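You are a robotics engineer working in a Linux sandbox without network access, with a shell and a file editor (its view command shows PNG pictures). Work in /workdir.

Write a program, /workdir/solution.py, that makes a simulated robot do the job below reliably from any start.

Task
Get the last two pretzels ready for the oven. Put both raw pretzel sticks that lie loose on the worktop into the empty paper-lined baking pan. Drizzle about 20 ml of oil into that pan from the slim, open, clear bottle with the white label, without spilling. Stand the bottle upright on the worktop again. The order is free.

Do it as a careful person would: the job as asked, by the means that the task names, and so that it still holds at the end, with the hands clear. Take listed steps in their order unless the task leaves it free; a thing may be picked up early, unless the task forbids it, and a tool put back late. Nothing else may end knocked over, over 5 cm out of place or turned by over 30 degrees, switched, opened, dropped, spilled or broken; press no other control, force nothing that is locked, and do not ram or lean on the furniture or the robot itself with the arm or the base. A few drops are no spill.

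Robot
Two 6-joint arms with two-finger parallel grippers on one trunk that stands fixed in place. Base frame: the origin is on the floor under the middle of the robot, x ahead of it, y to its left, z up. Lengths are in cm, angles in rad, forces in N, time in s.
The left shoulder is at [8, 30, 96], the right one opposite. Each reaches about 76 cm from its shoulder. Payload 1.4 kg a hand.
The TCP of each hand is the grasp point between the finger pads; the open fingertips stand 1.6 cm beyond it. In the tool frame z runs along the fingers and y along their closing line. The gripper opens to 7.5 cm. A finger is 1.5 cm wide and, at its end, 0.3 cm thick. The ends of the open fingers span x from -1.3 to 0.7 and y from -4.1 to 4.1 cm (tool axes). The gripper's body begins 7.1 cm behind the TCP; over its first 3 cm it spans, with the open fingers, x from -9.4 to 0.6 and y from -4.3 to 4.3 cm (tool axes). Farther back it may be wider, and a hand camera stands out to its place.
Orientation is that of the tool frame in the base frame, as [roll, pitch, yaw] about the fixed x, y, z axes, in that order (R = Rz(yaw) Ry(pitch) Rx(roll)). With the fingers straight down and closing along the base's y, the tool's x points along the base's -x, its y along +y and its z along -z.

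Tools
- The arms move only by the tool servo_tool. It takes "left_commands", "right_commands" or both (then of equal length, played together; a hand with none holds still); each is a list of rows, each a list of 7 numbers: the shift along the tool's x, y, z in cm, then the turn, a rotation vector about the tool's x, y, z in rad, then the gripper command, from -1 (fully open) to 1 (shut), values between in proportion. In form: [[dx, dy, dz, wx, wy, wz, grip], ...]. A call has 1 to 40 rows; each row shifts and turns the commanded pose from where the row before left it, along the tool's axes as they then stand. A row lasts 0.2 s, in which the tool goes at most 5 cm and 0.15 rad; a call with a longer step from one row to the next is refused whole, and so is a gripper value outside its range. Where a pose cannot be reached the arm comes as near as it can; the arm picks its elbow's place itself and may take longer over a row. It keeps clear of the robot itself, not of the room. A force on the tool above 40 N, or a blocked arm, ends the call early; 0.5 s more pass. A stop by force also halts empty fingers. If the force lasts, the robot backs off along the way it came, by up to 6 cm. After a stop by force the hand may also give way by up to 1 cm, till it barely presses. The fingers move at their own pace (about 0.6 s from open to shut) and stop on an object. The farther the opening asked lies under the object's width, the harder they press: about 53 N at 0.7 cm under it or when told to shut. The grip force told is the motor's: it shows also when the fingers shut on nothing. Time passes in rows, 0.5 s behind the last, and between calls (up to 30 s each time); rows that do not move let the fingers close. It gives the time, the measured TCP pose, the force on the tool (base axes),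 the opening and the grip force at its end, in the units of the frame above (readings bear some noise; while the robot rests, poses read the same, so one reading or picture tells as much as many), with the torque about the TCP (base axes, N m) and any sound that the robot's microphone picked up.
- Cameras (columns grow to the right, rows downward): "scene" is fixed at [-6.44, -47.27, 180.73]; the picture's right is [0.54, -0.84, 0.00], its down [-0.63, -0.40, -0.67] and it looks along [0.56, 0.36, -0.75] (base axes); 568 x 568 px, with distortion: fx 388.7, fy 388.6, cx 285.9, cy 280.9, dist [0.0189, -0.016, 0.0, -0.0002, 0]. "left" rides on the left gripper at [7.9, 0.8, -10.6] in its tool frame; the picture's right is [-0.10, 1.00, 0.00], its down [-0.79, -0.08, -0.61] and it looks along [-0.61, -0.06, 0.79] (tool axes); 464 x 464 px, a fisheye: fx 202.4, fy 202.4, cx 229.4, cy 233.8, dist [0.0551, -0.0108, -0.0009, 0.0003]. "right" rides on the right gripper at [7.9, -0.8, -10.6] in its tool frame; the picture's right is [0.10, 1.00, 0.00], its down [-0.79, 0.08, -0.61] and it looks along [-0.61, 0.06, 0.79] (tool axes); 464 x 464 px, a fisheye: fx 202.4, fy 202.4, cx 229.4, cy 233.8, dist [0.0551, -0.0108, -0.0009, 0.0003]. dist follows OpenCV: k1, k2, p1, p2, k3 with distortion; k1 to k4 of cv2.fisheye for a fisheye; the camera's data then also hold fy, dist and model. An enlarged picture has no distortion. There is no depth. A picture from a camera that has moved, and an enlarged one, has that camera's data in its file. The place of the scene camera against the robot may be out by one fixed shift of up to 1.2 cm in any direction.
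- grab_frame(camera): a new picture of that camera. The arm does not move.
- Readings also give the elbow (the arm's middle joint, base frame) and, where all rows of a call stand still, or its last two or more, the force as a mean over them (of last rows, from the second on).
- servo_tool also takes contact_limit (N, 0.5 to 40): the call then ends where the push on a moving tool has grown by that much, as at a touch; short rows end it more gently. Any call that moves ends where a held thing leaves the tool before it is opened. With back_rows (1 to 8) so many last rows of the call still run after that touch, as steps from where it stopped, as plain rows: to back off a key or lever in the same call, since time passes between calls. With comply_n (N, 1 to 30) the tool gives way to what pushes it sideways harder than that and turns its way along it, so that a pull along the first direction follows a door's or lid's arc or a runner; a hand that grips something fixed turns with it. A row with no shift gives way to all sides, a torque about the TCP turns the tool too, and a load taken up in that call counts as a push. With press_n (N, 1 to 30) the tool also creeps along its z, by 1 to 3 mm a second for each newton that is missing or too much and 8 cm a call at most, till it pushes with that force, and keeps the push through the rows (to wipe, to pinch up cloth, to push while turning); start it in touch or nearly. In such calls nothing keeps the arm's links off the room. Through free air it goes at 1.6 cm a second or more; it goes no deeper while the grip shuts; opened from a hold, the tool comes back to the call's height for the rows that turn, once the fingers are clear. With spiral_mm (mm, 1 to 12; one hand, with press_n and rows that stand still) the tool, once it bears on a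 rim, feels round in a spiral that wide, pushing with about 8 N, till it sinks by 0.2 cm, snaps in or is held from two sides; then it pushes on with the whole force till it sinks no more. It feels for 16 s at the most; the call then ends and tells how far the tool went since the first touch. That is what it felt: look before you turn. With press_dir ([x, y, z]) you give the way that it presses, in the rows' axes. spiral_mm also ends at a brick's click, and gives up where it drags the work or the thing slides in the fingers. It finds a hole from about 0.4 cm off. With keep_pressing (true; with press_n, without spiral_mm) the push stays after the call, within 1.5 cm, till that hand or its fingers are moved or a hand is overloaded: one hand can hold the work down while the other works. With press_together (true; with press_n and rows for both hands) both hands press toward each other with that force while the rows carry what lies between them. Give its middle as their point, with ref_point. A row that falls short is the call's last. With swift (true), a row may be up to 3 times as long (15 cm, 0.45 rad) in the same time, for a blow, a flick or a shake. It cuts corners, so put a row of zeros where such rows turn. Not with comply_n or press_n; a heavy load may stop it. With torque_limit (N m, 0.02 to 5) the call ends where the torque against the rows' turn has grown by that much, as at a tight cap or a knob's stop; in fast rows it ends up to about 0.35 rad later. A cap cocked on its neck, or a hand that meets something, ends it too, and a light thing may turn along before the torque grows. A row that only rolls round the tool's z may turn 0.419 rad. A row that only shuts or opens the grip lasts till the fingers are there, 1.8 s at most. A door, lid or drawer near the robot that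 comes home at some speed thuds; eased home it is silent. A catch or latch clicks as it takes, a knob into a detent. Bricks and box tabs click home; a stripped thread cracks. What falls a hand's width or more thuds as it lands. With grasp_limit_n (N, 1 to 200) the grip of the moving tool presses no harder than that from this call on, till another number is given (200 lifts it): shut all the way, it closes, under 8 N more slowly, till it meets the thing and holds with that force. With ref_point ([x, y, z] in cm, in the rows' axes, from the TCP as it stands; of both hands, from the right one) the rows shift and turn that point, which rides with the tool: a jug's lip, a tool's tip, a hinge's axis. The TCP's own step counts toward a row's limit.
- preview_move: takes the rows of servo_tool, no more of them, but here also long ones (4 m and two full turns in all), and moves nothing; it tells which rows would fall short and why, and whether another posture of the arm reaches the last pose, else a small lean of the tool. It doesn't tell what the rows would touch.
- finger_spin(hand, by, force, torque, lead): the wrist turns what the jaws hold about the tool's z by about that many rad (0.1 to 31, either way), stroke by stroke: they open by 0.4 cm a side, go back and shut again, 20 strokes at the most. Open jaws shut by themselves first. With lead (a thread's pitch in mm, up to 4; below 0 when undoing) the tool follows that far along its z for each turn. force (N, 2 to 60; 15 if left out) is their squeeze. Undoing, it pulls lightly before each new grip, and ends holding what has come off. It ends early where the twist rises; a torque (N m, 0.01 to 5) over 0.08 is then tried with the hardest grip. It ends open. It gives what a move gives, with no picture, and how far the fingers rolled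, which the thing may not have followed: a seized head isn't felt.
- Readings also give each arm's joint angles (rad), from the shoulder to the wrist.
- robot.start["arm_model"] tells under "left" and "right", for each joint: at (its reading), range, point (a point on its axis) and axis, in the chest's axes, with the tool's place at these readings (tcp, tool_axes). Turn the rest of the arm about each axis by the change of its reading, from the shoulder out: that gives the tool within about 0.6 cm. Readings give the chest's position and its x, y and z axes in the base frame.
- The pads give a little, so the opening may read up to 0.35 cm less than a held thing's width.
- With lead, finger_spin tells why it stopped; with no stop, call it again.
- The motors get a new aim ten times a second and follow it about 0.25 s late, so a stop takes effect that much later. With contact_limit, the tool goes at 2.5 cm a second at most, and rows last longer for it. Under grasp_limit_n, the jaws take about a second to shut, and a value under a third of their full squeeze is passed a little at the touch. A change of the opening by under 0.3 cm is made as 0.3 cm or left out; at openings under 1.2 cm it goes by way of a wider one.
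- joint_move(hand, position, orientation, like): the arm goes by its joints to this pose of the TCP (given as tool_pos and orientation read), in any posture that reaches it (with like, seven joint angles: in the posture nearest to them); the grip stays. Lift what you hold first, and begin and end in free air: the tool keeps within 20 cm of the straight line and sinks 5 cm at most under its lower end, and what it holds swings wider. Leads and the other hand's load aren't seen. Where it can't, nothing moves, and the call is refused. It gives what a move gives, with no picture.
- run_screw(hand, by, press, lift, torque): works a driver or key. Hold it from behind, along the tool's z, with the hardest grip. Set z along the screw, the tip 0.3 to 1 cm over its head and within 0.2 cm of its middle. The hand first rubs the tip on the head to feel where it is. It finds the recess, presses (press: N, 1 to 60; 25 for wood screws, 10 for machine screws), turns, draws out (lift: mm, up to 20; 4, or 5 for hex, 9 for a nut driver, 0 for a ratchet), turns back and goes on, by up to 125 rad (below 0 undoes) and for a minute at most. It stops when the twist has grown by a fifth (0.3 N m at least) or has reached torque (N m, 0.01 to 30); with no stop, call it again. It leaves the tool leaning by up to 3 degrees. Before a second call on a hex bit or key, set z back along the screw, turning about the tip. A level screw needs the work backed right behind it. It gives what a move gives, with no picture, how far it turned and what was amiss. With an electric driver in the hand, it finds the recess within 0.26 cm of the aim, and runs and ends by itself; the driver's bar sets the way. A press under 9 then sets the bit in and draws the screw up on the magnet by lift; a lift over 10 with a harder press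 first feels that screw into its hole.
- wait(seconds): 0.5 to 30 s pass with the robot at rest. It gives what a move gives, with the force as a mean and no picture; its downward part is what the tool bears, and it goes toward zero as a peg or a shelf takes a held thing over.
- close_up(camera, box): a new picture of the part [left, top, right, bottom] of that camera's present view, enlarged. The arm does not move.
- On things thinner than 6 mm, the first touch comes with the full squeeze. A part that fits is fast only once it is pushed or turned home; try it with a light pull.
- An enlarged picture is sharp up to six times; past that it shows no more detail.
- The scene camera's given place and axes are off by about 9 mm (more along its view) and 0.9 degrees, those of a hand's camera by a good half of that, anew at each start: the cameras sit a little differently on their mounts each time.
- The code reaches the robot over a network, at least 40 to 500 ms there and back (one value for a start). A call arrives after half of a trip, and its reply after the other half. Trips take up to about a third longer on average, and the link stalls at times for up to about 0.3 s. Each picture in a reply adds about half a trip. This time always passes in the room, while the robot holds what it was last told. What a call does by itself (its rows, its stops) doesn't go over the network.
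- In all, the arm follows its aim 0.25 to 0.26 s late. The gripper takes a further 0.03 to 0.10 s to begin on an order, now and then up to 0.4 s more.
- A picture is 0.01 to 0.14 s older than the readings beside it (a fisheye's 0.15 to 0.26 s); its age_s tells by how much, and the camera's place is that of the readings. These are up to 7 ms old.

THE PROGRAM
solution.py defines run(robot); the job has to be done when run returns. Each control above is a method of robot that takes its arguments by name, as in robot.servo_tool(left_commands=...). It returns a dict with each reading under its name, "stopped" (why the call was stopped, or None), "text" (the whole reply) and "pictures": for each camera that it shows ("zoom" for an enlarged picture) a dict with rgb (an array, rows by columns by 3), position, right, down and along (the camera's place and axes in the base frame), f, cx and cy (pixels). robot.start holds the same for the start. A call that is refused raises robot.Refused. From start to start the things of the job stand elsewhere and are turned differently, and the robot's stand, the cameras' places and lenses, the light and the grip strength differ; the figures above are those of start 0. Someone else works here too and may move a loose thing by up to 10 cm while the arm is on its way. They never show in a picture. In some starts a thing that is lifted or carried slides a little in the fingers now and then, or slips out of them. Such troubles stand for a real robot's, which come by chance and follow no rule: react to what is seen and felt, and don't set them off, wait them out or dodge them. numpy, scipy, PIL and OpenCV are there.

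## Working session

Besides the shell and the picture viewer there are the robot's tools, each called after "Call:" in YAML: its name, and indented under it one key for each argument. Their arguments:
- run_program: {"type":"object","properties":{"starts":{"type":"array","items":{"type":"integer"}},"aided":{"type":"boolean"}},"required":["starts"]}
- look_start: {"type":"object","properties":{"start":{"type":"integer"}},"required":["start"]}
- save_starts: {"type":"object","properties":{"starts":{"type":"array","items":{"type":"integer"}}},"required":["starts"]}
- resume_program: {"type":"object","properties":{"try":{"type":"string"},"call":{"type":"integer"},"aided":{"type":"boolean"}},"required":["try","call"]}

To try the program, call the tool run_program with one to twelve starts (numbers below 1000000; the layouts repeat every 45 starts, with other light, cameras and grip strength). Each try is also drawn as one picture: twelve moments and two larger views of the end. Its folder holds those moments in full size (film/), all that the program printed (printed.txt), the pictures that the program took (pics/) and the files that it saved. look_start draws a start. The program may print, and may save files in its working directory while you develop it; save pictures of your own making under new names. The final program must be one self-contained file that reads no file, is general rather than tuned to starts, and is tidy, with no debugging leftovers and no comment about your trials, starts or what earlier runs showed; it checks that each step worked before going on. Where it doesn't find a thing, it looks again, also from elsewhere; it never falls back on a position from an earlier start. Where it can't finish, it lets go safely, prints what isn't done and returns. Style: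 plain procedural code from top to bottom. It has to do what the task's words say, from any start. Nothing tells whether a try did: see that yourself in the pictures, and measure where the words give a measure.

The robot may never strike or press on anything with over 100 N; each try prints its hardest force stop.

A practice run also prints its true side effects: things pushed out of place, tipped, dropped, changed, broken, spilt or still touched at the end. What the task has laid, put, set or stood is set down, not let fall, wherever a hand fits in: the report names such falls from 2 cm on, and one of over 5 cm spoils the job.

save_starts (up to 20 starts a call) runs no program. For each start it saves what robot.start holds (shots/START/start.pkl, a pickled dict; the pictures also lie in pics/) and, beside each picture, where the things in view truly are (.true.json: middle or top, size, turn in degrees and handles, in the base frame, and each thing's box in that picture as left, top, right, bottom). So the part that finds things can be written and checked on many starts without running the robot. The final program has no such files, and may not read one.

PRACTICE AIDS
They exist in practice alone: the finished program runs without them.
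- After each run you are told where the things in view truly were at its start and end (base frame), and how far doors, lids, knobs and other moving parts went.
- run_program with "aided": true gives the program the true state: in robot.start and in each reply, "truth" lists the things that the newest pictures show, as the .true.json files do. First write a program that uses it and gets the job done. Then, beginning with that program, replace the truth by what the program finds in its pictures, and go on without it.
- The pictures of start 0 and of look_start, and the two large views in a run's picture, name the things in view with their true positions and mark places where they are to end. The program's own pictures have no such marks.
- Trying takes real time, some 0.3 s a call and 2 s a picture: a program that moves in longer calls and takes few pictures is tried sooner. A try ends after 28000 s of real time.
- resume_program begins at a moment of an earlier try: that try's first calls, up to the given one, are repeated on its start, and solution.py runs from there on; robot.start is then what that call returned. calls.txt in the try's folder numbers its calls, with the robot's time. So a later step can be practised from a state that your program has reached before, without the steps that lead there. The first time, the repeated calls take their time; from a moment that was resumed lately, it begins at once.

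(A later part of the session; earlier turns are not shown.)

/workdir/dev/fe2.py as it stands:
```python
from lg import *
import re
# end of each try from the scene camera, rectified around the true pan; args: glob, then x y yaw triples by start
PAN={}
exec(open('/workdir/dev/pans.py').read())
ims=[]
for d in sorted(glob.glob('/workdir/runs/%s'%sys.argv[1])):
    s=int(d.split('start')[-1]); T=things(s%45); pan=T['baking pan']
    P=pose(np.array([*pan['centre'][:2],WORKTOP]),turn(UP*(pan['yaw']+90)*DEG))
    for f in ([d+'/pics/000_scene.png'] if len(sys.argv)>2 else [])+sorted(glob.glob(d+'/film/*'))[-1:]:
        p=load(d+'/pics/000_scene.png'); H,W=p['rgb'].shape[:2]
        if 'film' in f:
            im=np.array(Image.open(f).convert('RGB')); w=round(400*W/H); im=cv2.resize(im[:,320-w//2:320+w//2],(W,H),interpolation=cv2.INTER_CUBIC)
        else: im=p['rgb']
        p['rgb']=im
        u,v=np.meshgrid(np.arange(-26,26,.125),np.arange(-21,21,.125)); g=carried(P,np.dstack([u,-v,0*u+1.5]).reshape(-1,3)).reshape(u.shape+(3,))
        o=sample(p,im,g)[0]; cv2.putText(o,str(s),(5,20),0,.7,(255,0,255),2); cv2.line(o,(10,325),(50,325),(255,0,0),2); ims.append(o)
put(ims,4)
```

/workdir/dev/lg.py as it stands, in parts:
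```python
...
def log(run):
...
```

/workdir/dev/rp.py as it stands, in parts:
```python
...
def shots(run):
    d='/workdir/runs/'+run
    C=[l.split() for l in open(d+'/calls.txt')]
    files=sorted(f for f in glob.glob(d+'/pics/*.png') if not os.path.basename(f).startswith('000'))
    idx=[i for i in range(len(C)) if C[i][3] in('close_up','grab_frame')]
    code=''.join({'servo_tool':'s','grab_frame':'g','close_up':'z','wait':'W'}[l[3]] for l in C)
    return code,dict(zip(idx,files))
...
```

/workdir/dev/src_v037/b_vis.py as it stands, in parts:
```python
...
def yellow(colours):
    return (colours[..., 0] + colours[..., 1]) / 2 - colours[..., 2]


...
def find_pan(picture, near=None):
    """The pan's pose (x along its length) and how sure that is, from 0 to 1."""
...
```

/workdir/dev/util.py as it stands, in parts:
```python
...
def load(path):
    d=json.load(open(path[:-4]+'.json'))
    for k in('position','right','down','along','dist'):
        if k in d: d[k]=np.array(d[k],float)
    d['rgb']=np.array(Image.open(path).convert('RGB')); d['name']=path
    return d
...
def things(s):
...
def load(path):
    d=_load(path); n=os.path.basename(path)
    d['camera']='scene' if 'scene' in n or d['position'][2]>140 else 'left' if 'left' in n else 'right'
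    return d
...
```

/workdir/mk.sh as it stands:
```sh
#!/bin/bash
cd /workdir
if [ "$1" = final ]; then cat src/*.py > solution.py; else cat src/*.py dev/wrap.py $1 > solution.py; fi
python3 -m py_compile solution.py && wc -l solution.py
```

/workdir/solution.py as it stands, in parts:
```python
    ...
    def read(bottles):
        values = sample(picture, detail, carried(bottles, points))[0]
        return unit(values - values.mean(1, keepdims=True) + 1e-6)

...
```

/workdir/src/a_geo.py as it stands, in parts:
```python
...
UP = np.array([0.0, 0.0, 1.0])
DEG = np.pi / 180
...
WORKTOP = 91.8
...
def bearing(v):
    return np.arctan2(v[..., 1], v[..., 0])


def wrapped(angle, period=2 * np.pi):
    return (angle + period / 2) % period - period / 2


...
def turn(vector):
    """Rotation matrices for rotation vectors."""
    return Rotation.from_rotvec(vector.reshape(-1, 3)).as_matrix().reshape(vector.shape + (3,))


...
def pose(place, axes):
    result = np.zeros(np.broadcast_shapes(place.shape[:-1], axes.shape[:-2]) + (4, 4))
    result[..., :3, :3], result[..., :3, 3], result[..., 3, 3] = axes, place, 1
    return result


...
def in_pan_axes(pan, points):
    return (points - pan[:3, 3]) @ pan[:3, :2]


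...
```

Call:
run_program:
  starts: [941416,90093,429424,51902,627212,625411,911551,940702,249640,550768,169349,622085]

```text
start 941416: the program ran to its end; ended at 314 s after 180 calls; force stops 0; side effects: none; picture: runs/046_start941416/film.png
truly, at the start (base frame, cm): pretzel stick middle [39.2, 25.9, 92.8]; baking pan middle [51.0, -3.0, 92.7], turned -90.0 degrees; pretzel stick middle [48.7, 23.7, 92.9]; oil bottle middle [51.7, -26.8, 102.1], turned 35.0 degrees; oil bottle cap middle [47.0, -45.0, 92.5], turned -90.0 degrees; gap cover strip middle [55.1, 40.2, 91.2], turned -90.0 degrees; utensil drawer middle [52.4, 15.6, 77.0], slid to 0.0 (shut 0.0, open 40.0); pastry brush middle [60.0, -47.0, 92.4], turned -86.0 degrees; parchment sheet middle [51.6, -2.4, 92.7], its own corners [[31.3, 10.9, 94.0], [31.5, -15.8, 93.9], [71.7, -15.9, 94.0], [71.7, 10.9, 94.6]], 99% lying open; cutlery drawer middle [52.5, -32.2, 77.0], slid to 0.0 (shut 0.0, open 40.0)
truly, at the end (base frame, cm): pretzel stick middle [44.9, -4.2, 93.3]; baking pan middle [51.0, -3.0, 92.7], turned -90.0 degrees; pretzel stick middle [57.9, 0.1, 93.4]; oil bottle middle [52.8, -26.7, 102.1], turned 35.0 degrees; worktop top [64.0, -54.0, 91.8], turned -90.0 degrees; oil bottle cap middle [47.0, -45.0, 92.5], turned -90.0 degrees; gap cover strip middle [55.1, 40.2, 91.2], turned -90.0 degrees; parchment sheet middle [50.8, -3.3, 92.7], its own corners [[30.9, 10.4, 94.2], [30.4, -16.4, 93.7], [70.8, -17.0, 93.7], [70.9, 9.8, 94.3]], 98% lying open
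truly, parts that move: utensil drawer slides from 0 (shut) to 400 (open) mm: 0 at the start, 0 to 0 on the way, 0 at the end; cutlery drawer slides from 0 (shut) to 400 (open) mm: 0 at the start, 0 to 0 on the way, 0 at the end; corn starch box flap turns from 0 (shut) to 170 (open) degrees: 100 at the start, 100 to 100 on the way, 100 at the end; baking soda box flap turns from 0 (shut) to 170 (open) degrees: 84 at the start, 84 to 84 on the way, 84 at the end
Sticks laid in the pan: 2. Oil poured: 19.6 ml.

start 90093: the program ran to its end; ended at 269 s after 175 calls; force stops 0; side effects: none; picture: runs/046_start90093/film.png
truly, at the start (base frame, cm): pretzel stick middle [44.2, 10.9, 92.8]; baking pan middle [56.0, -18.0, 92.7], turned -90.0 degrees; pretzel stick middle [53.7, 8.7, 92.9]; oil bottle middle [57.0, -41.0, 102.1], turned -51.0 degrees; worktop top [69.0, -69.0, 91.8], turned -90.0 degrees; gap cover strip middle [60.1, 25.2, 91.2], turned -90.0 degrees; cutlery drawer middle [57.5, -47.2, 77.0], slid to 0.0 (shut 0.0, open 40.0); parchment sheet middle [56.6, -17.4, 92.7], its own corners [[36.3, -4.1, 94.0], [36.5, -30.8, 93.9], [76.7, -30.9, 94.0], [76.7, -4.1, 94.6]], 99% lying open
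truly, at the end (base frame, cm): pretzel stick middle [60.6, -14.8, 93.3]; baking pan middle [56.0, -18.0, 92.7], turned -90.0 degrees; pretzel stick middle [63.6, -25.3, 93.4]; oil bottle middle [58.0, -41.3, 102.1], turned -52.0 degrees; worktop top [69.0, -69.0, 91.8], turned -90.0 degrees; parchment sheet middle [53.7, -18.0, 92.8], its own corners [[35.6, -3.1, 95.5], [33.3, -29.8, 96.4], [72.5, -32.8, 93.7], [74.9, -6.1, 93.5]], 97% lying open; hood light switch middle [53.6, 44.1, 151.4], turned to 10.0 degrees (shut -10.0, open 10.0); gap cover strip middle [60.1, 25.2, 91.2], turned -90.0 degrees
truly, parts that move: cutlery drawer slides from 0 (shut) to 400 (open) mm: 0 at the start, 0 to 0 on the way, 0 at the end; utensil drawer slides from 0 (shut) to 400 (open) mm: 0 at the start, 0 to 0 on the way, 0 at the end; corn starch box flap turns from 0 (shut) to 170 (open) degrees: 100 at the start, 100 to 100 on the way, 100 at the end; baking soda box flap turns from 0 (shut) to 170 (open) degrees: 84 at the start, 84 to 84 on the way, 84 at the end; right front burner knob turns from 0 (shut) to 290 (open) degrees: 0 at the start, 0 to 0 on the way, 0 at the end; hood light switch turns from -10 (shut) to 10 (open) degrees: 10 at the start, 10 to 10 on the way, 10 at the end
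Sticks laid in the pan: 2. Oil poured: 19.6 ml.

start 429424: the program ran to its end; ended at 289 s after 182 calls; force stops 0; side effects: none; picture: runs/046_start429424/film.png
truly, at the start (base frame, cm): pretzel stick middle [44.2, 20.9, 92.8]; baking pan middle [53.7, -10.1, 92.7], turned 91.0 degrees; pretzel stick middle [53.7, 18.7, 92.9]; oil bottle middle [56.6, -41.2, 102.1], turned 93.0 degrees; worktop top [69.0, -59.0, 91.8], turned -90.0 degrees; oil bottle cap middle [52.0, -50.0, 92.5], turned -90.0 degrees; cutlery drawer middle [57.5, -37.2, 77.0], slid to 0.0 (shut 0.0, open 40.0); gap cover strip middle [60.1, 35.2, 91.2], turned -90.0 degrees; utensil drawer middle [57.4, 10.6, 77.0], slid to 0.0 (shut 0.0, open 40.0); parchment sheet middle [53.1, -10.7, 92.7], its own corners [[73.8, -23.5, 93.9], [72.8, 3.2, 93.9], [32.8, 2.3, 94.0], [33.3, -24.5, 94.6]], 99% lying open; pastry brush middle [65.0, -52.0, 92.4], turned -86.0 degrees; ramekin middle [71.0, -35.0, 94.1], turned -90.0 degrees
truly, at the end (base frame, cm): pretzel stick middle [49.7, -11.7, 93.5]; baking pan middle [53.7, -10.1, 92.7], turned 91.0 degrees; pretzel stick middle [58.0, -7.0, 93.4]; oil bottle middle [57.5, -41.2, 102.1], turned 94.0 degrees; worktop top [69.0, -59.0, 91.8], turned -90.0 degrees; oil bottle cap middle [52.0, -50.0, 92.5], turned -90.0 degrees; parchment sheet middle [53.8, -11.4, 92.8], its own corners [[74.2, -24.6, 94.4], [73.6, 2.1, 94.4], [33.7, 2.0, 93.8], [33.7, -24.8, 94.4]], 98% lying open; gap cover strip middle [60.1, 35.2, 91.2], turned -90.0 degrees
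truly, parts that move: cutlery drawer slides from 0 (shut) to 400 (open) mm: 0 at the start, 0 to 0 on the way, 0 at the end; utensil drawer slides from 0 (shut) to 400 (open) mm: 0 at the start, 0 to 0 on the way, 0 at the end; corn starch box flap turns from 0 (shut) to 170 (open) degrees: 100 at the start, 100 to 100 on the way, 100 at the end; baking soda box flap turns from 0 (shut) to 170 (open) degrees: 84 at the start, 84 to 84 on the way, 84 at the end
Sticks laid in the pan: 2. Oil poured: 19.2 ml.

start 51902: the simulator could not run this start; take another

start 627212: the program ran to its end; ended at 279 s after 155 calls; force stops 0; side effects: none; picture: runs/046_start627212/film.png
truly, at the start (base frame, cm): pretzel stick middle [39.2, 25.9, 92.8]; baking pan middle [46.7, -5.0, 92.7], turned -97.0 degrees; pretzel stick middle [48.7, 23.7, 92.9]; oil bottle middle [48.8, -36.7, 102.1], turned 169.0 degrees; worktop top [64.0, -54.0, 91.8], turned -90.0 degrees; oil bottle cap middle [47.0, -45.0, 92.5], turned -90.0 degrees; gap cover strip middle [55.1, 40.2, 91.2], turned -90.0 degrees; utensil drawer middle [52.4, 15.6, 77.0], slid to 0.0 (shut 0.0, open 40.0); pastry brush middle [60.0, -47.0, 92.4], turned -86.0 degrees; parchment sheet middle [47.4, -4.5, 92.7], its own corners [[28.8, 11.3, 93.9], [25.8, -15.3, 93.9], [65.6, -20.4, 94.0], [69.0, 6.2, 94.6]], 100% lying open; cutlery drawer middle [52.5, -32.2, 77.0], slid to 0.0 (shut 0.0, open 40.0)
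truly, at the end (base frame, cm): pretzel stick middle [39.9, -6.8, 93.3]; baking pan middle [46.7, -5.0, 92.7], turned -97.0 degrees; pretzel stick middle [54.9, -5.3, 93.4]; oil bottle middle [50.5, -37.0, 102.1], turned 173.0 degrees; worktop top [64.0, -54.0, 91.8], turned -90.0 degrees; oil bottle cap middle [47.0, -45.0, 92.5], turned -90.0 degrees; gap cover strip middle [55.1, 40.2, 91.2], turned -90.0 degrees; parchment sheet middle [46.4, -4.0, 92.7], its own corners [[28.3, 12.2, 94.4], [25.0, -14.3, 94.7], [64.2, -20.3, 93.8], [68.3, 6.1, 94.3]], 100% lying open
truly, parts that move: utensil drawer slides from 0 (shut) to 400 (open) mm: 0 at the start, 0 to 0 on the way, 0 at the end; cutlery drawer slides from 0 (shut) to 400 (open) mm: 0 at the start, 0 to 0 on the way, 0 at the end; corn starch box flap turns from 0 (shut) to 170 (open) degrees: 100 at the start, 100 to 100 on the way, 100 at the end; baking soda box flap turns from 0 (shut) to 170 (open) degrees: 84 at the start, 84 to 84 on the way, 84 at the end
Sticks laid in the pan: 2. Oil poured: 21.3 ml.

start 625411: the program ran to its end; ended at 257 s after 170 calls; force stops 0; side effects: none; picture: runs/046_start625411/film.png
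truly, at the start (base frame, cm): pretzel stick middle [39.2, 25.9, 92.8]; baking pan middle [46.6, -2.9, 92.7], turned -88.0 degrees; pretzel stick middle [48.7, 23.7, 92.9]; oil bottle middle [45.6, -21.8, 102.1], turned 89.0 degrees; oil bottle cap middle [47.0, -45.0, 92.5], turned -90.0 degrees; gap cover strip middle [55.1, 40.2, 91.2], turned -90.0 degrees; utensil drawer middle [52.4, 15.6, 77.0], slid to 0.0 (shut 0.0, open 40.0); parchment sheet middle [47.2, -2.3, 92.7], its own corners [[26.4, 10.3, 93.9], [27.7, -16.4, 94.0], [67.7, -15.1, 94.0], [66.9, 11.7, 94.6]], 100% lying open; pastry brush middle [60.0, -47.0, 92.4], turned -86.0 degrees; cutlery drawer middle [52.5, -32.2, 77.0], slid to 0.0 (shut 0.0, open 40.0)
truly, at the end (base frame, cm): pretzel stick middle [41.3, -2.5, 93.3]; baking pan middle [46.6, -2.9, 92.7], turned -88.0 degrees; pretzel stick middle [52.8, -2.3, 93.5]; oil bottle middle [46.8, -21.5, 102.1], turned 90.0 degrees; worktop top [64.0, -54.0, 91.8], turned -90.0 degrees; oil bottle cap middle [47.0, -45.0, 92.5], turned -90.0 degrees; gap cover strip middle [55.1, 40.2, 91.2], turned -90.0 degrees; parchment sheet middle [46.9, -3.6, 92.8], its own corners [[26.8, 9.3, 94.1], [27.0, -17.5, 93.5], [67.5, -16.4, 93.9], [66.4, 10.3, 94.5]], 100% lying open
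truly, parts that move: utensil drawer slides from 0 (shut) to 400 (open) mm: 0 at the start, 0 to 0 on the way, 0 at the end; cutlery drawer slides from 0 (shut) to 400 (open) mm: 0 at the start, 0 to 0 on the way, 0 at the end; corn starch box flap turns from 0 (shut) to 170 (open) degrees: 100 at the start, 100 to 100 on the way, 100 at the end; baking soda box flap turns from 0 (shut) to 170 (open) degrees: 84 at the start, 84 to 84 on the way, 84 at the end
Sticks laid in the pan: 2. Oil poured: 19.3 ml.

start 911551: the program ran to its end; ended at 291 s after 168 calls; force stops 0; side effects: none; picture: runs/046_start911551/film.png
truly, at the start (base frame, cm): pretzel stick middle [39.2, 25.9, 92.8]; baking pan middle [47.1, -5.3, 92.7], turned -105.0 degrees; pretzel stick middle [48.7, 23.7, 92.9]; oil bottle middle [50.3, -30.7, 102.1], turned -108.0 degrees; oil bottle cap middle [47.0, -45.0, 92.5], turned -90.0 degrees; gap cover strip middle [55.1, 40.2, 91.2], turned -90.0 degrees; utensil drawer middle [52.4, 15.6, 77.0], slid to 0.0 (shut 0.0, open 40.0); pastry brush middle [60.0, -47.0, 92.4], turned -86.0 degrees; parchment sheet middle [47.8, -4.9, 92.7], its own corners [[31.4, 13.1, 93.9], [25.1, -12.8, 93.9], [63.9, -22.9, 94.0], [70.7, 2.9, 94.6]], 100% lying open; cutlery drawer middle [52.5, -32.2, 77.0], slid to 0.0 (shut 0.0, open 40.0)
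truly, at the end (base frame, cm): pretzel stick middle [41.3, -5.6, 93.3]; baking pan middle [47.1, -5.3, 92.7], turned -105.0 degrees; pretzel stick middle [54.2, -5.9, 93.4]; oil bottle middle [51.7, -30.7, 102.1], turned -108.0 degrees; worktop top [64.0, -54.0, 91.8], turned -90.0 degrees; oil bottle cap middle [47.0, -45.0, 92.5], turned -90.0 degrees; gap cover strip middle [55.1, 40.2, 91.2], turned -90.0 degrees; parchment sheet middle [47.1, -4.2, 92.7], its own corners [[31.0, 14.0, 94.3], [24.5, -11.9, 94.4], [62.9, -22.5, 93.9], [70.2, 3.3, 94.3]], 100% lying open
truly, parts that move: utensil drawer slides from 0 (shut) to 400 (open) mm: 0 at the start, 0 to 0 on the way, 0 at the end; cutlery drawer slides from 0 (shut) to 400 (open) mm: 0 at the start, 0 to 0 on the way, 0 at the end; corn starch box flap turns from 0 (shut) to 170 (open) degrees: 100 at the start, 100 to 100 on the way, 100 at the end; baking soda box flap turns from 0 (shut) to 170 (open) degrees: 84 at the start, 84 to 84 on the way, 84 at the end
Sticks laid in the pan: 2. Oil poured: 19.3 ml.

start 940702: the program ran to its end; ended at 328 s after 190 calls; force stops 0; side effects: none; picture: runs/046_start940702/film.png
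truly, at the start (base frame, cm): pretzel stick middle [39.2, 25.9, 92.8]; baking pan middle [47.2, -6.7, 92.7], turned 94.0 degrees; pretzel stick middle [48.7, 23.7, 92.9]; oil bottle middle [42.0, -29.0, 102.1], turned -120.0 degrees; worktop top [64.0, -54.0, 91.8], turned -90.0 degrees; oil bottle cap middle [47.0, -45.0, 92.5], turned -90.0 degrees; gap cover strip middle [55.1, 40.2, 91.2], turned -90.0 degrees; utensil drawer middle [52.4, 15.6, 77.0], slid to 0.0 (shut 0.0, open 40.0); pastry brush middle [60.0, -47.0, 92.4], turned -86.0 degrees; cutlery drawer middle [52.5, -32.2, 77.0], slid to 0.0 (shut 0.0, open 40.0); parchment sheet middle [46.7, -7.3, 92.7], its own corners [[67.9, -19.1, 94.0], [65.6, 7.5, 94.0], [25.7, 4.6, 94.0], [27.5, -22.1, 94.6]], 100% lying open
truly, at the end (base frame, cm): pretzel stick middle [41.4, -6.1, 93.3]; baking pan middle [47.2, -6.7, 92.7], turned 94.0 degrees; pretzel stick middle [54.1, -3.5, 93.4]; oil bottle middle [43.4, -29.1, 102.1], turned -119.0 degrees; worktop top [64.0, -54.0, 91.8], turned -90.0 degrees; oil bottle cap middle [47.0, -45.0, 92.5], turned -90.0 degrees; parchment sheet middle [45.4, -7.2, 92.8], its own corners [[66.3, -19.5, 94.3], [65.1, 6.9, 93.4], [24.6, 5.3, 93.6], [26.1, -21.4, 95.0]], 100% lying open; gap cover strip middle [55.1, 40.2, 91.2], turned -90.0 degrees
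truly, parts that move: utensil drawer slides from 0 (shut) to 400 (open) mm: 0 at the start, 0 to 0 on the way, 0 at the end; cutlery drawer slides from 0 (shut) to 400 (open) mm: 0 at the start, 0 to 0 on the way, 0 at the end; corn starch box flap turns from 0 (shut) to 170 (open) degrees: 100 at the start, 100 to 100 on the way, 100 at the end; baking soda box flap turns from 0 (shut) to 170 (open) degrees: 84 at the start, 84 to 84 on the way, 84 at the end
Sticks laid in the pan: 2. Oil poured: 19.3 ml.

start 249640: the program ran to its end; ended at 311 s after 169 calls; force stops 0; side effects: none; picture: runs/046_start249640/film.png
truly, at the start (base frame, cm): pretzel stick middle [39.2, 25.9, 92.8]; baking pan middle [51.0, -3.0, 92.7], turned -90.0 degrees; pretzel stick middle [48.7, 23.7, 92.9]; oil bottle middle [53.4, -28.7, 102.1], turned 25.0 degrees; worktop top [64.0, -54.0, 91.8], turned -90.0 degrees; oil bottle cap middle [47.0, -45.0, 92.5], turned -90.0 degrees; gap cover strip middle [55.1, 40.2, 91.2], turned -90.0 degrees; utensil drawer middle [52.4, 15.6, 77.0], slid to 0.0 (shut 0.0, open 40.0); pastry brush middle [60.0, -47.0, 92.4], turned -86.0 degrees; parchment sheet middle [51.6, -2.4, 92.7], its own corners [[31.3, 10.9, 94.0], [31.5, -15.8, 93.9], [71.7, -15.9, 94.0], [71.7, 10.9, 94.6]], 99% lying open; cutlery drawer middle [52.5, -32.2, 77.0], slid to 0.0 (shut 0.0, open 40.0)
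truly, at the end (base frame, cm): pretzel stick middle [41.2, -3.7, 93.3]; baking pan middle [51.0, -3.0, 92.7], turned -90.0 degrees; pretzel stick middle [54.6, -2.7, 93.4]; oil bottle middle [54.6, -28.7, 102.1], turned 25.0 degrees; worktop top [64.0, -54.0, 91.8], turned -90.0 degrees; oil bottle cap middle [47.0, -45.0, 92.5], turned -90.0 degrees; gap cover strip middle [55.1, 40.2, 91.2], turned -90.0 degrees
truly, parts that move: utensil drawer slides from 0 (shut) to 400 (open) mm: 0 at the start, 0 to 0 on the way, 0 at the end; cutlery drawer slides from 0 (shut) to 400 (open) mm: 0 at the start, 0 to 0 on the way, 0 at the end; corn starch box flap turns from 0 (shut) to 170 (open) degrees: 100 at the start, 100 to 100 on the way, 100 at the end; baking soda box flap turns from 0 (shut) to 170 (open) degrees: 84 at the start, 84 to 84 on the way, 84 at the end
Sticks laid in the pan: 2. Oil poured: 19.1 ml.

start 550768: the program ran to its end; ended at 254 s after 165 calls; force stops 0; side effects: none; picture: runs/046_start550768/film.png
truly, at the start (base frame, cm): pretzel stick middle [39.2, 25.9, 92.8]; baking pan middle [51.0, -3.0, 92.7], turned -90.0 degrees; pretzel stick middle [48.7, 23.7, 92.9]; oil bottle middle [42.6, -32.0, 102.1], turned 3.0 degrees; worktop top [64.0, -54.0, 91.8], turned -90.0 degrees; oil bottle cap middle [47.0, -45.0, 92.5], turned -90.0 degrees; gap cover strip middle [55.1, 40.2, 91.2], turned -90.0 degrees; utensil drawer middle [52.4, 15.6, 77.0], slid to 0.0 (shut 0.0, open 40.0); pastry brush middle [60.0, -47.0, 92.4], turned -86.0 degrees; parchment sheet middle [51.6, -2.4, 92.7], its own corners [[31.3, 10.9, 94.0], [31.5, -15.8, 93.9], [71.7, -15.9, 94.0], [71.7, 10.9, 94.6]], 99% lying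 open; cutlery drawer middle [52.5, -32.2, 77.0], slid to 0.0 (shut 0.0, open 40.0)
truly, at the end (base frame, cm): pretzel stick middle [44.4, -2.5, 93.3]; baking pan middle [51.0, -3.0, 92.7], turned -90.0 degrees; pretzel stick middle [55.1, -0.9, 93.4]; oil bottle middle [44.0, -31.9, 102.1], turned -4.0 degrees; worktop top [64.0, -54.0, 91.8], turned -90.0 degrees; oil bottle cap middle [47.0, -45.0, 92.5], turned -90.0 degrees; gap cover strip middle [55.1, 40.2, 91.2], turned -90.0 degrees; parchment sheet middle [50.3, -2.3, 92.7], its own corners [[30.4, 11.4, 94.3], [30.5, -15.4, 94.9], [70.2, -16.0, 93.9], [70.7, 10.8, 94.2]], 98% lying open
truly, parts that move: utensil drawer slides from 0 (shut) to 400 (open) mm: 0 at the start, 0 to 0 on the way, 0 at the end; cutlery drawer slides from 0 (shut) to 400 (open) mm: 0 at the start, 0 to 0 on the way, 0 at the end; right front burner knob turns from 0 (shut) to 290 (open) degrees: 0 at the start, 0 to 0 on the way, 0 at the end; corn starch box flap turns from 0 (shut) to 170 (open) degrees: 100 at the start, 100 to 100 on the way, 100 at the end; baking soda box flap turns from 0 (shut) to 170 (open) degrees: 84 at the start, 84 to 84 on the way, 84 at the end
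Sticks laid in the pan: 2. Oil poured: 19.4 ml.

start 169349: the program ran to its end; ended at 276 s after 171 calls; force stops 0; side effects: none; picture: runs/046_start169349/film.png
truly, at the start (base frame, cm): pretzel stick middle [49.2, 5.9, 92.8]; baking pan middle [58.4, -26.8, 92.7], turned 84.0 degrees; pretzel stick middle [58.7, 3.7, 92.9]; oil bottle middle [58.3, -58.3, 102.1], turned -106.0 degrees; worktop top [74.0, -74.0, 91.8], turned -90.0 degrees; gap cover strip middle [65.1, 20.2, 91.2], turned -90.0 degrees; oil bottle cap middle [57.0, -65.0, 92.5], turned -90.0 degrees; parchment sheet middle [57.7, -27.3, 92.7], its own corners [[76.5, -42.8, 93.9], [79.1, -16.2, 94.0], [39.3, -11.7, 94.0], [36.3, -38.3, 94.6]], 100% lying open
truly, at the end (base frame, cm): pretzel stick middle [60.9, -24.2, 93.3]; baking pan middle [58.4, -26.8, 92.7], turned 84.0 degrees; pretzel stick middle [55.4, -29.3, 93.4]; oil bottle middle [59.2, -58.9, 102.1], turned -106.0 degrees; worktop top [74.0, -74.0, 91.8], turned -90.0 degrees; parchment sheet middle [56.2, -26.4, 92.7], its own corners [[74.8, -42.0, 93.2], [77.9, -15.6, 93.3], [37.6, -10.8, 94.4], [35.9, -37.5, 95.7]], 99% lying open
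truly, parts that move: utensil drawer slides from 0 (shut) to 400 (open) mm: 0 at the start, 0 to 0 on the way, 0 at the end; corn starch box flap turns from 0 (shut) to 170 (open) degrees: 100 at the start, 100 to 100 on the way, 100 at the end; baking soda box flap turns from 0 (shut) to 170 (open) degrees: 84 at the start, 84 to 84 on the way, 84 at the end; cutlery drawer slides from 0 (shut) to 400 (open) mm: 0 at the start, 0 to 0 on the way, 0 at the end; right front burner knob turns from 0 (shut) to 290 (open) degrees: 0 at the start, 0 to 0 on the way, 0 at the end; linen drawer slides from 0 (shut) to 400 (open) mm: 0 at the start, 0 to 0 on the way, 0 at the end
Sticks laid in the pan: 2. Oil poured: 19.5 ml.

start 622085: the program ran to its end; ended at 377 s after 245 calls; force stops 0; side effects: none; picture: runs/046_start622085/film.png
truly, at the start (base frame, cm): pretzel stick middle [49.2, 5.9, 92.8]; baking pan middle [61.0, -23.0, 92.7], turned -90.0 degrees; pretzel stick middle [58.7, 3.7, 92.9]; oil bottle middle [51.9, -55.0, 102.1], turned 135.0 degrees; parchment sheet middle [61.6, -22.4, 92.7], its own corners [[41.3, -9.1, 94.0], [41.5, -35.8, 93.9], [81.7, -35.9, 94.0], [81.7, -9.1, 94.6]], 99% lying open; gap cover strip middle [65.1, 20.2, 91.2], turned -90.0 degrees; cutlery drawer middle [62.5, -52.2, 77.0], slid to 0.0 (shut 0.0, open 40.0); utensil drawer middle [62.4, -4.4, 77.0], slid to 0.0 (shut 0.0, open 40.0); oil bottle cap middle [57.0, -65.0, 92.5], turned -90.0 degrees; oven door middle [39.9, 59.6, 57.2], turned to -0.0 degrees (shut 0.0, open 88.0)
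truly, at the end (base frame, cm): pretzel stick middle [56.4, -21.7, 93.3]; baking pan middle [61.0, -23.0, 92.7], turned -90.0 degrees; pretzel stick middle [66.1, -30.2, 93.4]; oil bottle middle [53.0, -55.7, 102.1], turned 140.0 degrees; worktop top [74.0, -74.0, 91.8], turned -90.0 degrees; parchment sheet middle [58.5, -23.3, 92.9], its own corners [[40.4, -8.1, 95.3], [38.2, -34.7, 96.9], [77.3, -38.4, 93.9], [79.9, -11.9, 93.7]], 97% lying open
truly, parts that move: cutlery drawer slides from 0 (shut) to 400 (open) mm: 0 at the start, 0 to 0 on the way, 0 at the end; utensil drawer slides from 0 (shut) to 400 (open) mm: 0 at the start, 0 to 0 on the way, 0 at the end; oven door turns from 0 (shut) to 88 (open) degrees: -0 at the start, -0 to -0 on the way, -0 at the end; corn starch box flap turns from 0 (shut) to 170 (open) degrees: 100 at the start, 100 to 100 on the way, 100 at the end; baking soda box flap turns from 0 (shut) to 170 (open) degrees: 84 at the start, 84 to 84 on the way, 84 at the end; right front burner knob turns from 0 (shut) to 290 (open) degrees: 0 at the start, 0 to 0 on the way, 0 at the end
Sticks laid in the pan: 2. Oil poured: 19.4 ml.
```

```bash
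cd /workdir/dev; ls -d ../runs/046* | wc -l; ls ../runs/046_start51902 2>/dev/null; python3 fe2.py '046_start[0-9]*' 2>&1 | tail -2
```

```text
11
```

View /tmp/m.png

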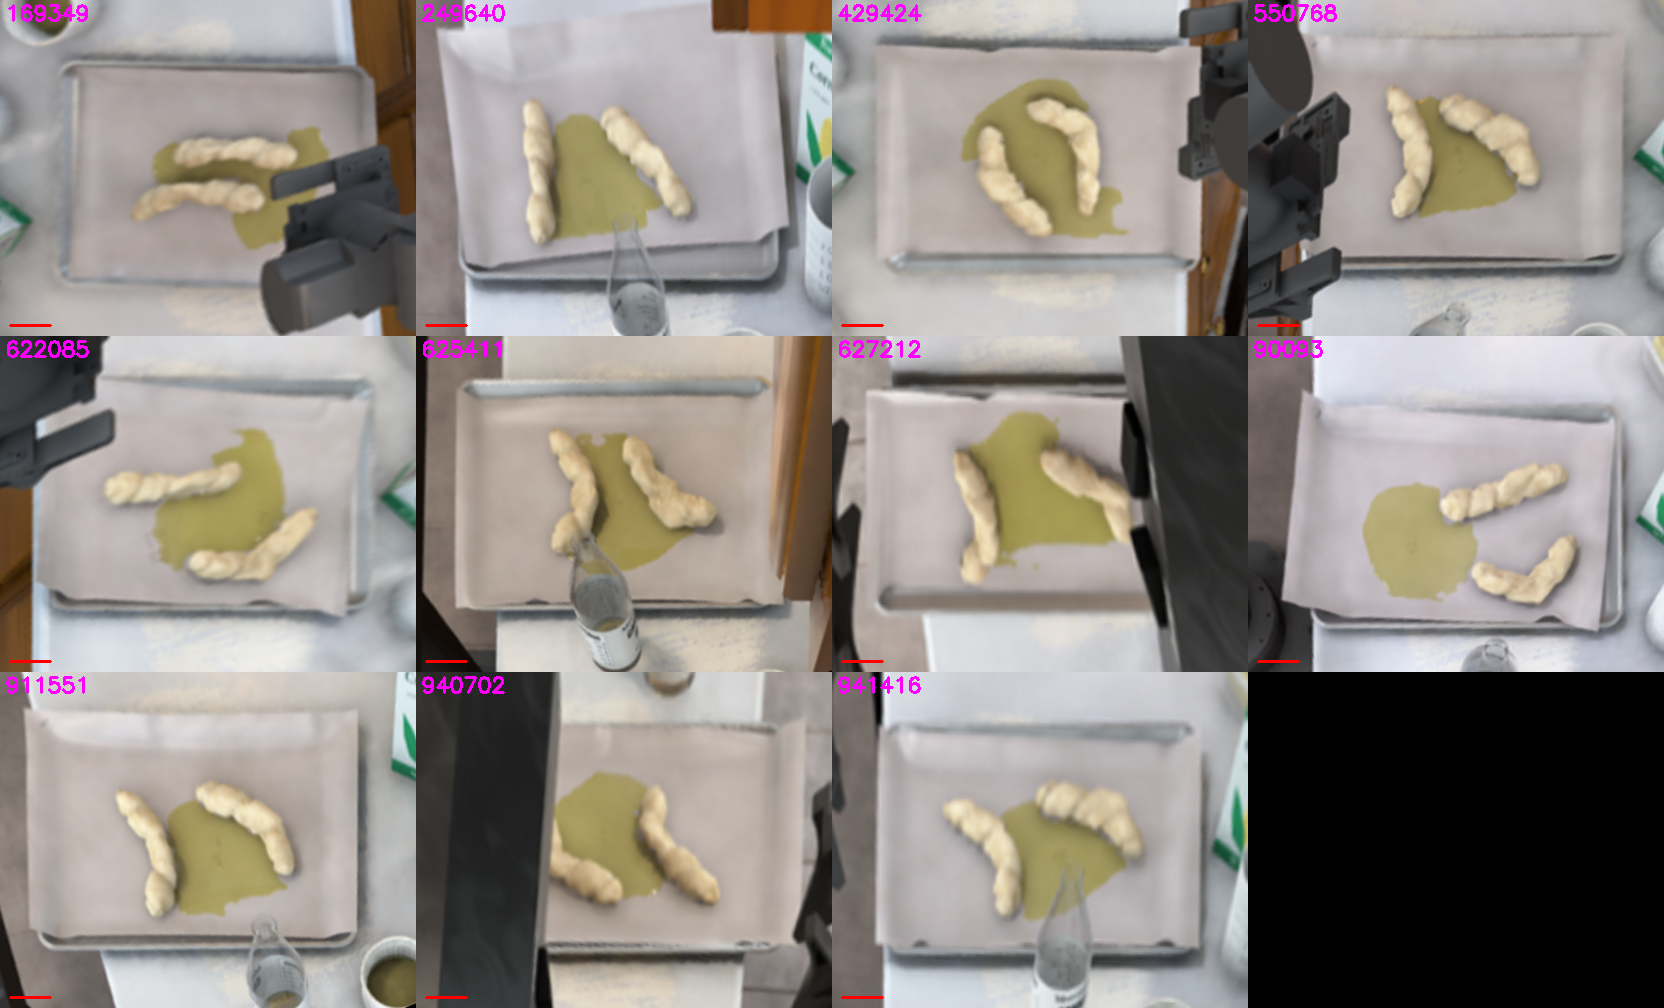

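```bash
cd /workdir/dev; python3 - <<'E'
from rp import *
print(shots('046_start622085')[0])
im=np.array(Image.open('/tmp/m.png').convert('RGB')).astype(np.float32)
names=sorted(os.path.basename(d)[9:] for d in glob.glob('/workdir/runs/046_start*'))
o=[]
for k,n in enumerate(names):
    t=np.log(im[k//4*336:(k//4+1)*336,k%4*416:(k%4+1)*416]+12); y=yellow(t); rg=t[...,0]-t[...,1]
    m=((y>0.33)&(rg<0.1)&(t.mean(-1)>4.3)).astype(np.uint8); m[:40]=0; m[:,380:]=0
    m=cv2.morphologyEx(m,cv2.MORPH_OPEN,np.ones((5,5))); o.append('%s %.0f'%(n,m.sum()/64))
print('cm2',o)
E
(for s in 169349 249640 429424 550768 622085 625411; do python3 rp.py 1 046_start$s 2>&1 | tail -1 | cut -c10-330; done > /tmp/a.txt &  for s in 627212 90093 911551 940702 941416; do python3 rp.py 1 046_start$s 2>&1 | tail -1 | cut -c10-330; done > /tmp/b.txt; wait); cat /tmp/a.txt /tmp/b.txt
```

```text
ssgggsgzzssgsgsgssssssssgssssssgsgsgggsgzssgsgsssssssssgssssssgsgsgggsgggsgzzssgzssgzssgzsssgzszszgggsgsgsWzsWzsWzsWzgggssWzgggssWzgggssWzgggssWzgggssWzgssWzgggsszgggszgsgsgsWzsWzsWzsWzgssWzgssWzgssWzgssWzgssWzgssWzgssWzgssWzgssWzsszszszsssssgzs
cm2 ['169349 51', '249640 130', '429424 139', '550768 88', '622085 148', '625411 40', '627212 159', '90093 99', '911551 128', '940702 115', '941416 108']
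169349 1 UP 80:74.6 76:73.8 75.4 62:76.0 74.7 68.9 66.3 62.7 61.1 59.5 58.5 56.4 55.0
249640 1 UP 80:64.0 76:65.2 68.6 62:70.7 67.1 60.6 57.4 55.6 52.8 52.2 49.9 49.2
429424 1 UP 80:69.2 75:70.9 75.0 62:77.2 S(-0.5,0.00,0.3) 66.6 68.0 67.5 67.0 63.4 61.7 S(-0.8,0.00,0.6) 58.3 55.9 52.2 51.2 50.6
550768 1 UP 80:82.3 76:80.7 80.0 62:80.3 80.3 76.6 70.8 67.6 66.1 64.7 S(-0.0,-0.00,0.1) 59.4 S(-0.1,-0.00,0.0)
622085 1 UP 80:85.2 76:83.7 84.3 62:84.9 83.4 81.1 77.5 73.8 70.4 68.5 S(-0.1,0.00,-0.0) UP 80:75.0 76:73.3 72.2 62:71.9 72.6 72.9 72.8 72.9 72.4 72.1 71.2 70.1 68.4
625411 1 UP 80:74.6 76:74.6 75.9 62:76.6 76.0 68.5 65.9 61.2 60.3 57.8 56.7
627212 1 UP S(0.3,0.00,-0.0) 77:58.2 78:58.5 62.8 62:69.1 50.2 46.3 44.8 44.4 S(1.6,0.01,0.6) 49.9 45.1
90093 1 UP 80:105.2 76:104.8 105.2 62:105.0 105.6 105.3 99.5 95.9 93.3 88.2 85.9 85.7
911551 1 UP 80:82.5 75:82.5 85.4 62:87.1 84.6 80.0 78.4 76.3 72.5 67.6 67.0 65.7
940702 1 UP 80:85.2 75:83.9 83.2 62:82.9 82.9 81.8 79.3 74.0 71.3 69.1 68.1 66.5 65.9 64.1 63.7
941416 1 UP 80:88.8 75:87.9 89.0 62:89.4 88.6 85.1 82.4 76.3 74.9 72.4 70.6 70.1 S(0.0,-0.00,0.0) 69.7
```

```bash
cd /workdir/dev; cat > ph.py <<'E'
from rp import *
import re
run=sys.argv[1]; code,F=shots(run); pan=things(int(run.split('start')[1])%45)['baking pan']
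Pn=pose(np.array([*pan['centre'][:2],WORKTOP]),turn(UP*(pan['yaw']+90)*DEG)); ims=[]
for m in re.finditer('ggg',code):
    o=[]
    for i in range(m.start(),m.end()):
        p=load(F[i]); q,sure=find_pan(p,Pn); u,v=in_pan_axes(Pn,q[:3,3])
        o.append('%s(%.1f,%.1f,%.0f|%.2f)'%(os.path.basename(F[i])[:5],u,v,wrapped(bearing(q[:3,0])-bearing(Pn[:3,0]),np.pi)/DEG,sure))
    print(m.start(),*o,flush=True)
E
python3 ph.py 046_start622085
```

```text
2 004_r(1.4,-2.2,-0|0.62) 005_l(0.8,-2.0,1|0.49) 006_s(0.1,0.3,0|0.58)
35 046_r(4.7,-3.1,-5|0.60) 047_l(2.1,-3.0,-6|0.57) 048_s(2.7,2.1,-2|0.57)
66 085_r(2.9,-0.5,-4|0.49) 086_l(2.3,-4.3,-7|0.45) 087_s(-0.5,1.2,-3|0.54)
70 089_r(4.8,-3.6,-3|0.51) 090_l(3.1,-4.2,-5|0.43) 091_s(-0.8,1.0,-3|0.54)
98 120_l(2.8,-4.2,-6|0.47) 121_s(-14.6,2.8,-15|0.00) 122_r(5.2,-1.5,3|0.21)
117 141_l(2.6,-3.9,-4|0.44) 142_s(-1.4,-3.8,-1|0.00) 143_r(4.3,-0.8,-1|0.00)
124 149_l(2.6,-4.0,-4|0.43) 150_s(-1.3,-3.7,-0|0.00) 151_r(-4.6,0.2,-2|0.00)
131 157_l(2.7,-3.9,-4|0.42) 158_s(-1.4,-3.6,0|0.00) 159_r(-6.3,1.2,-10|0.00)
138 164_l(2.7,-3.9,-4|0.42) 165_s(-1.4,-3.9,-0|0.00) 166_r(-6.6,0.9,-8|0.00)
145 171_l(2.7,-3.8,-3|0.41) 172_s(-1.0,-4.1,0|0.00) 173_r(-7.0,1.1,-7|0.00)
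157 184_l(2.6,-3.8,-4|0.38) 185_s(-0.0,25.5,-2|0.05) 186_r(-5.5,0.8,-8|0.00)
163 190_l(2.6,-4.3,-4|0.55) 191_s(-0.1,0.3,-4|0.13) 192_r(4.4,-0.6,4|0.18)
```

```bash
cd /workdir; python3 - <<'E'
import glob
fs=sorted(glob.glob('src/*.py'))
for i,f in enumerate(fs):
    s=open(f).read().strip('\n')+'\n'+('\n\n' if i<len(fs)-1 else '')
    open(f,'w').write(s)
E
./mk.sh final; python3 dev/unused.py; diff <(grep -v '^$' solution.py) <(grep -v '^$' dev/solution_v046.py) && echo same code; diff solution.py dev/solution_v046.py | head; grep -n -B3 '^# -----' solution.py | grep -v -E '^[0-9]+-$|^--$' | cut -c1-110 | head -30; grep -n -i -E 'open\(|pickle|truth|debug|trial|start [0-9]|earlier run|TODO' solution.py; python3 -c "
import random
random.seed(47)
print([45*random.randrange(300,22000)+L for L in (29,6,33,37,26,4,19,0,8,42,12,18)])"
```

```text
1639 solution.py
unused top ['run']
dups []
long []
same code
737,738d736
< 
< 
42-PORTION_TIME, TILT_NOISE = 3.0, 0.2 * DEG
45:# ---------------------------------------------------------------- geometry
113-    return (points - pan[:3, 3]) @ pan[:3, :2]
116:# ---------------------------------------------------------------- the arms
229-    return pose(arm_base(hand) + 22 * heading(azimuth) + 23.5 * UP, pointing(azimuth, 40 * DEG))
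232:# ---------------------------------------------------------------- pictures
342-    return room(guess) @ UP, support / len(pictures)
345:# ---------------------------------------------------------------- finding the pan
412-    return pose(np.array([guess[0], guess[1], WORKTOP]), turn(guess[2] * UP)), max(float(sure[0]), 0) * pi
415:# ---------------------------------------------------------------- finding the sticks
461-    return (yellow(colours - worktop_white(picture, image)) > 0.11).mean(1).max() > 0.8
464:# ---------------------------------------------------------------- finding the bottle
646-    return search(lambda g: score(g, 0.08), shift, [0.2] * 3, 5, 200)
649:# ---------------------------------------------------------------- gauging the oil
736-            each[kept] for each in (flows.onset, flows.gain, flows.zero, flows.poured))
739:# ---------------------------------------------------------------- planning
953-    return path
956:# ---------------------------------------------------------------- moving and looking
1080-    return np.concatenate([middle - half, middle + half]).astype(int).tolist()
1083:# ---------------------------------------------------------------- looking the worktop over
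1215-    return any(face_bottle(job, place) for place in places[:3])
1218:# ---------------------------------------------------------------- the sticks
1377-        job.opening = dict.fromkeys(SIDE, FULL_OPENING)
1380:# ---------------------------------------------------------------- taking and returning the bottle
1490-    return sight_bottle(job, look(job, hold.hand), hold.home[:3, 3]) is not None
1493:# ---------------------------------------------------------------- pouring
1618-            return
1621:# ---------------------------------------------------------------- the job
[532334, 105666, 647853, 829882, 682451, 855139, 519949, 393075, 769103, 583512, 592122, 921168]
```

```bash
cd /workdir; cp solution.py dev/solution_v047.py
```

```text
(no output)
```

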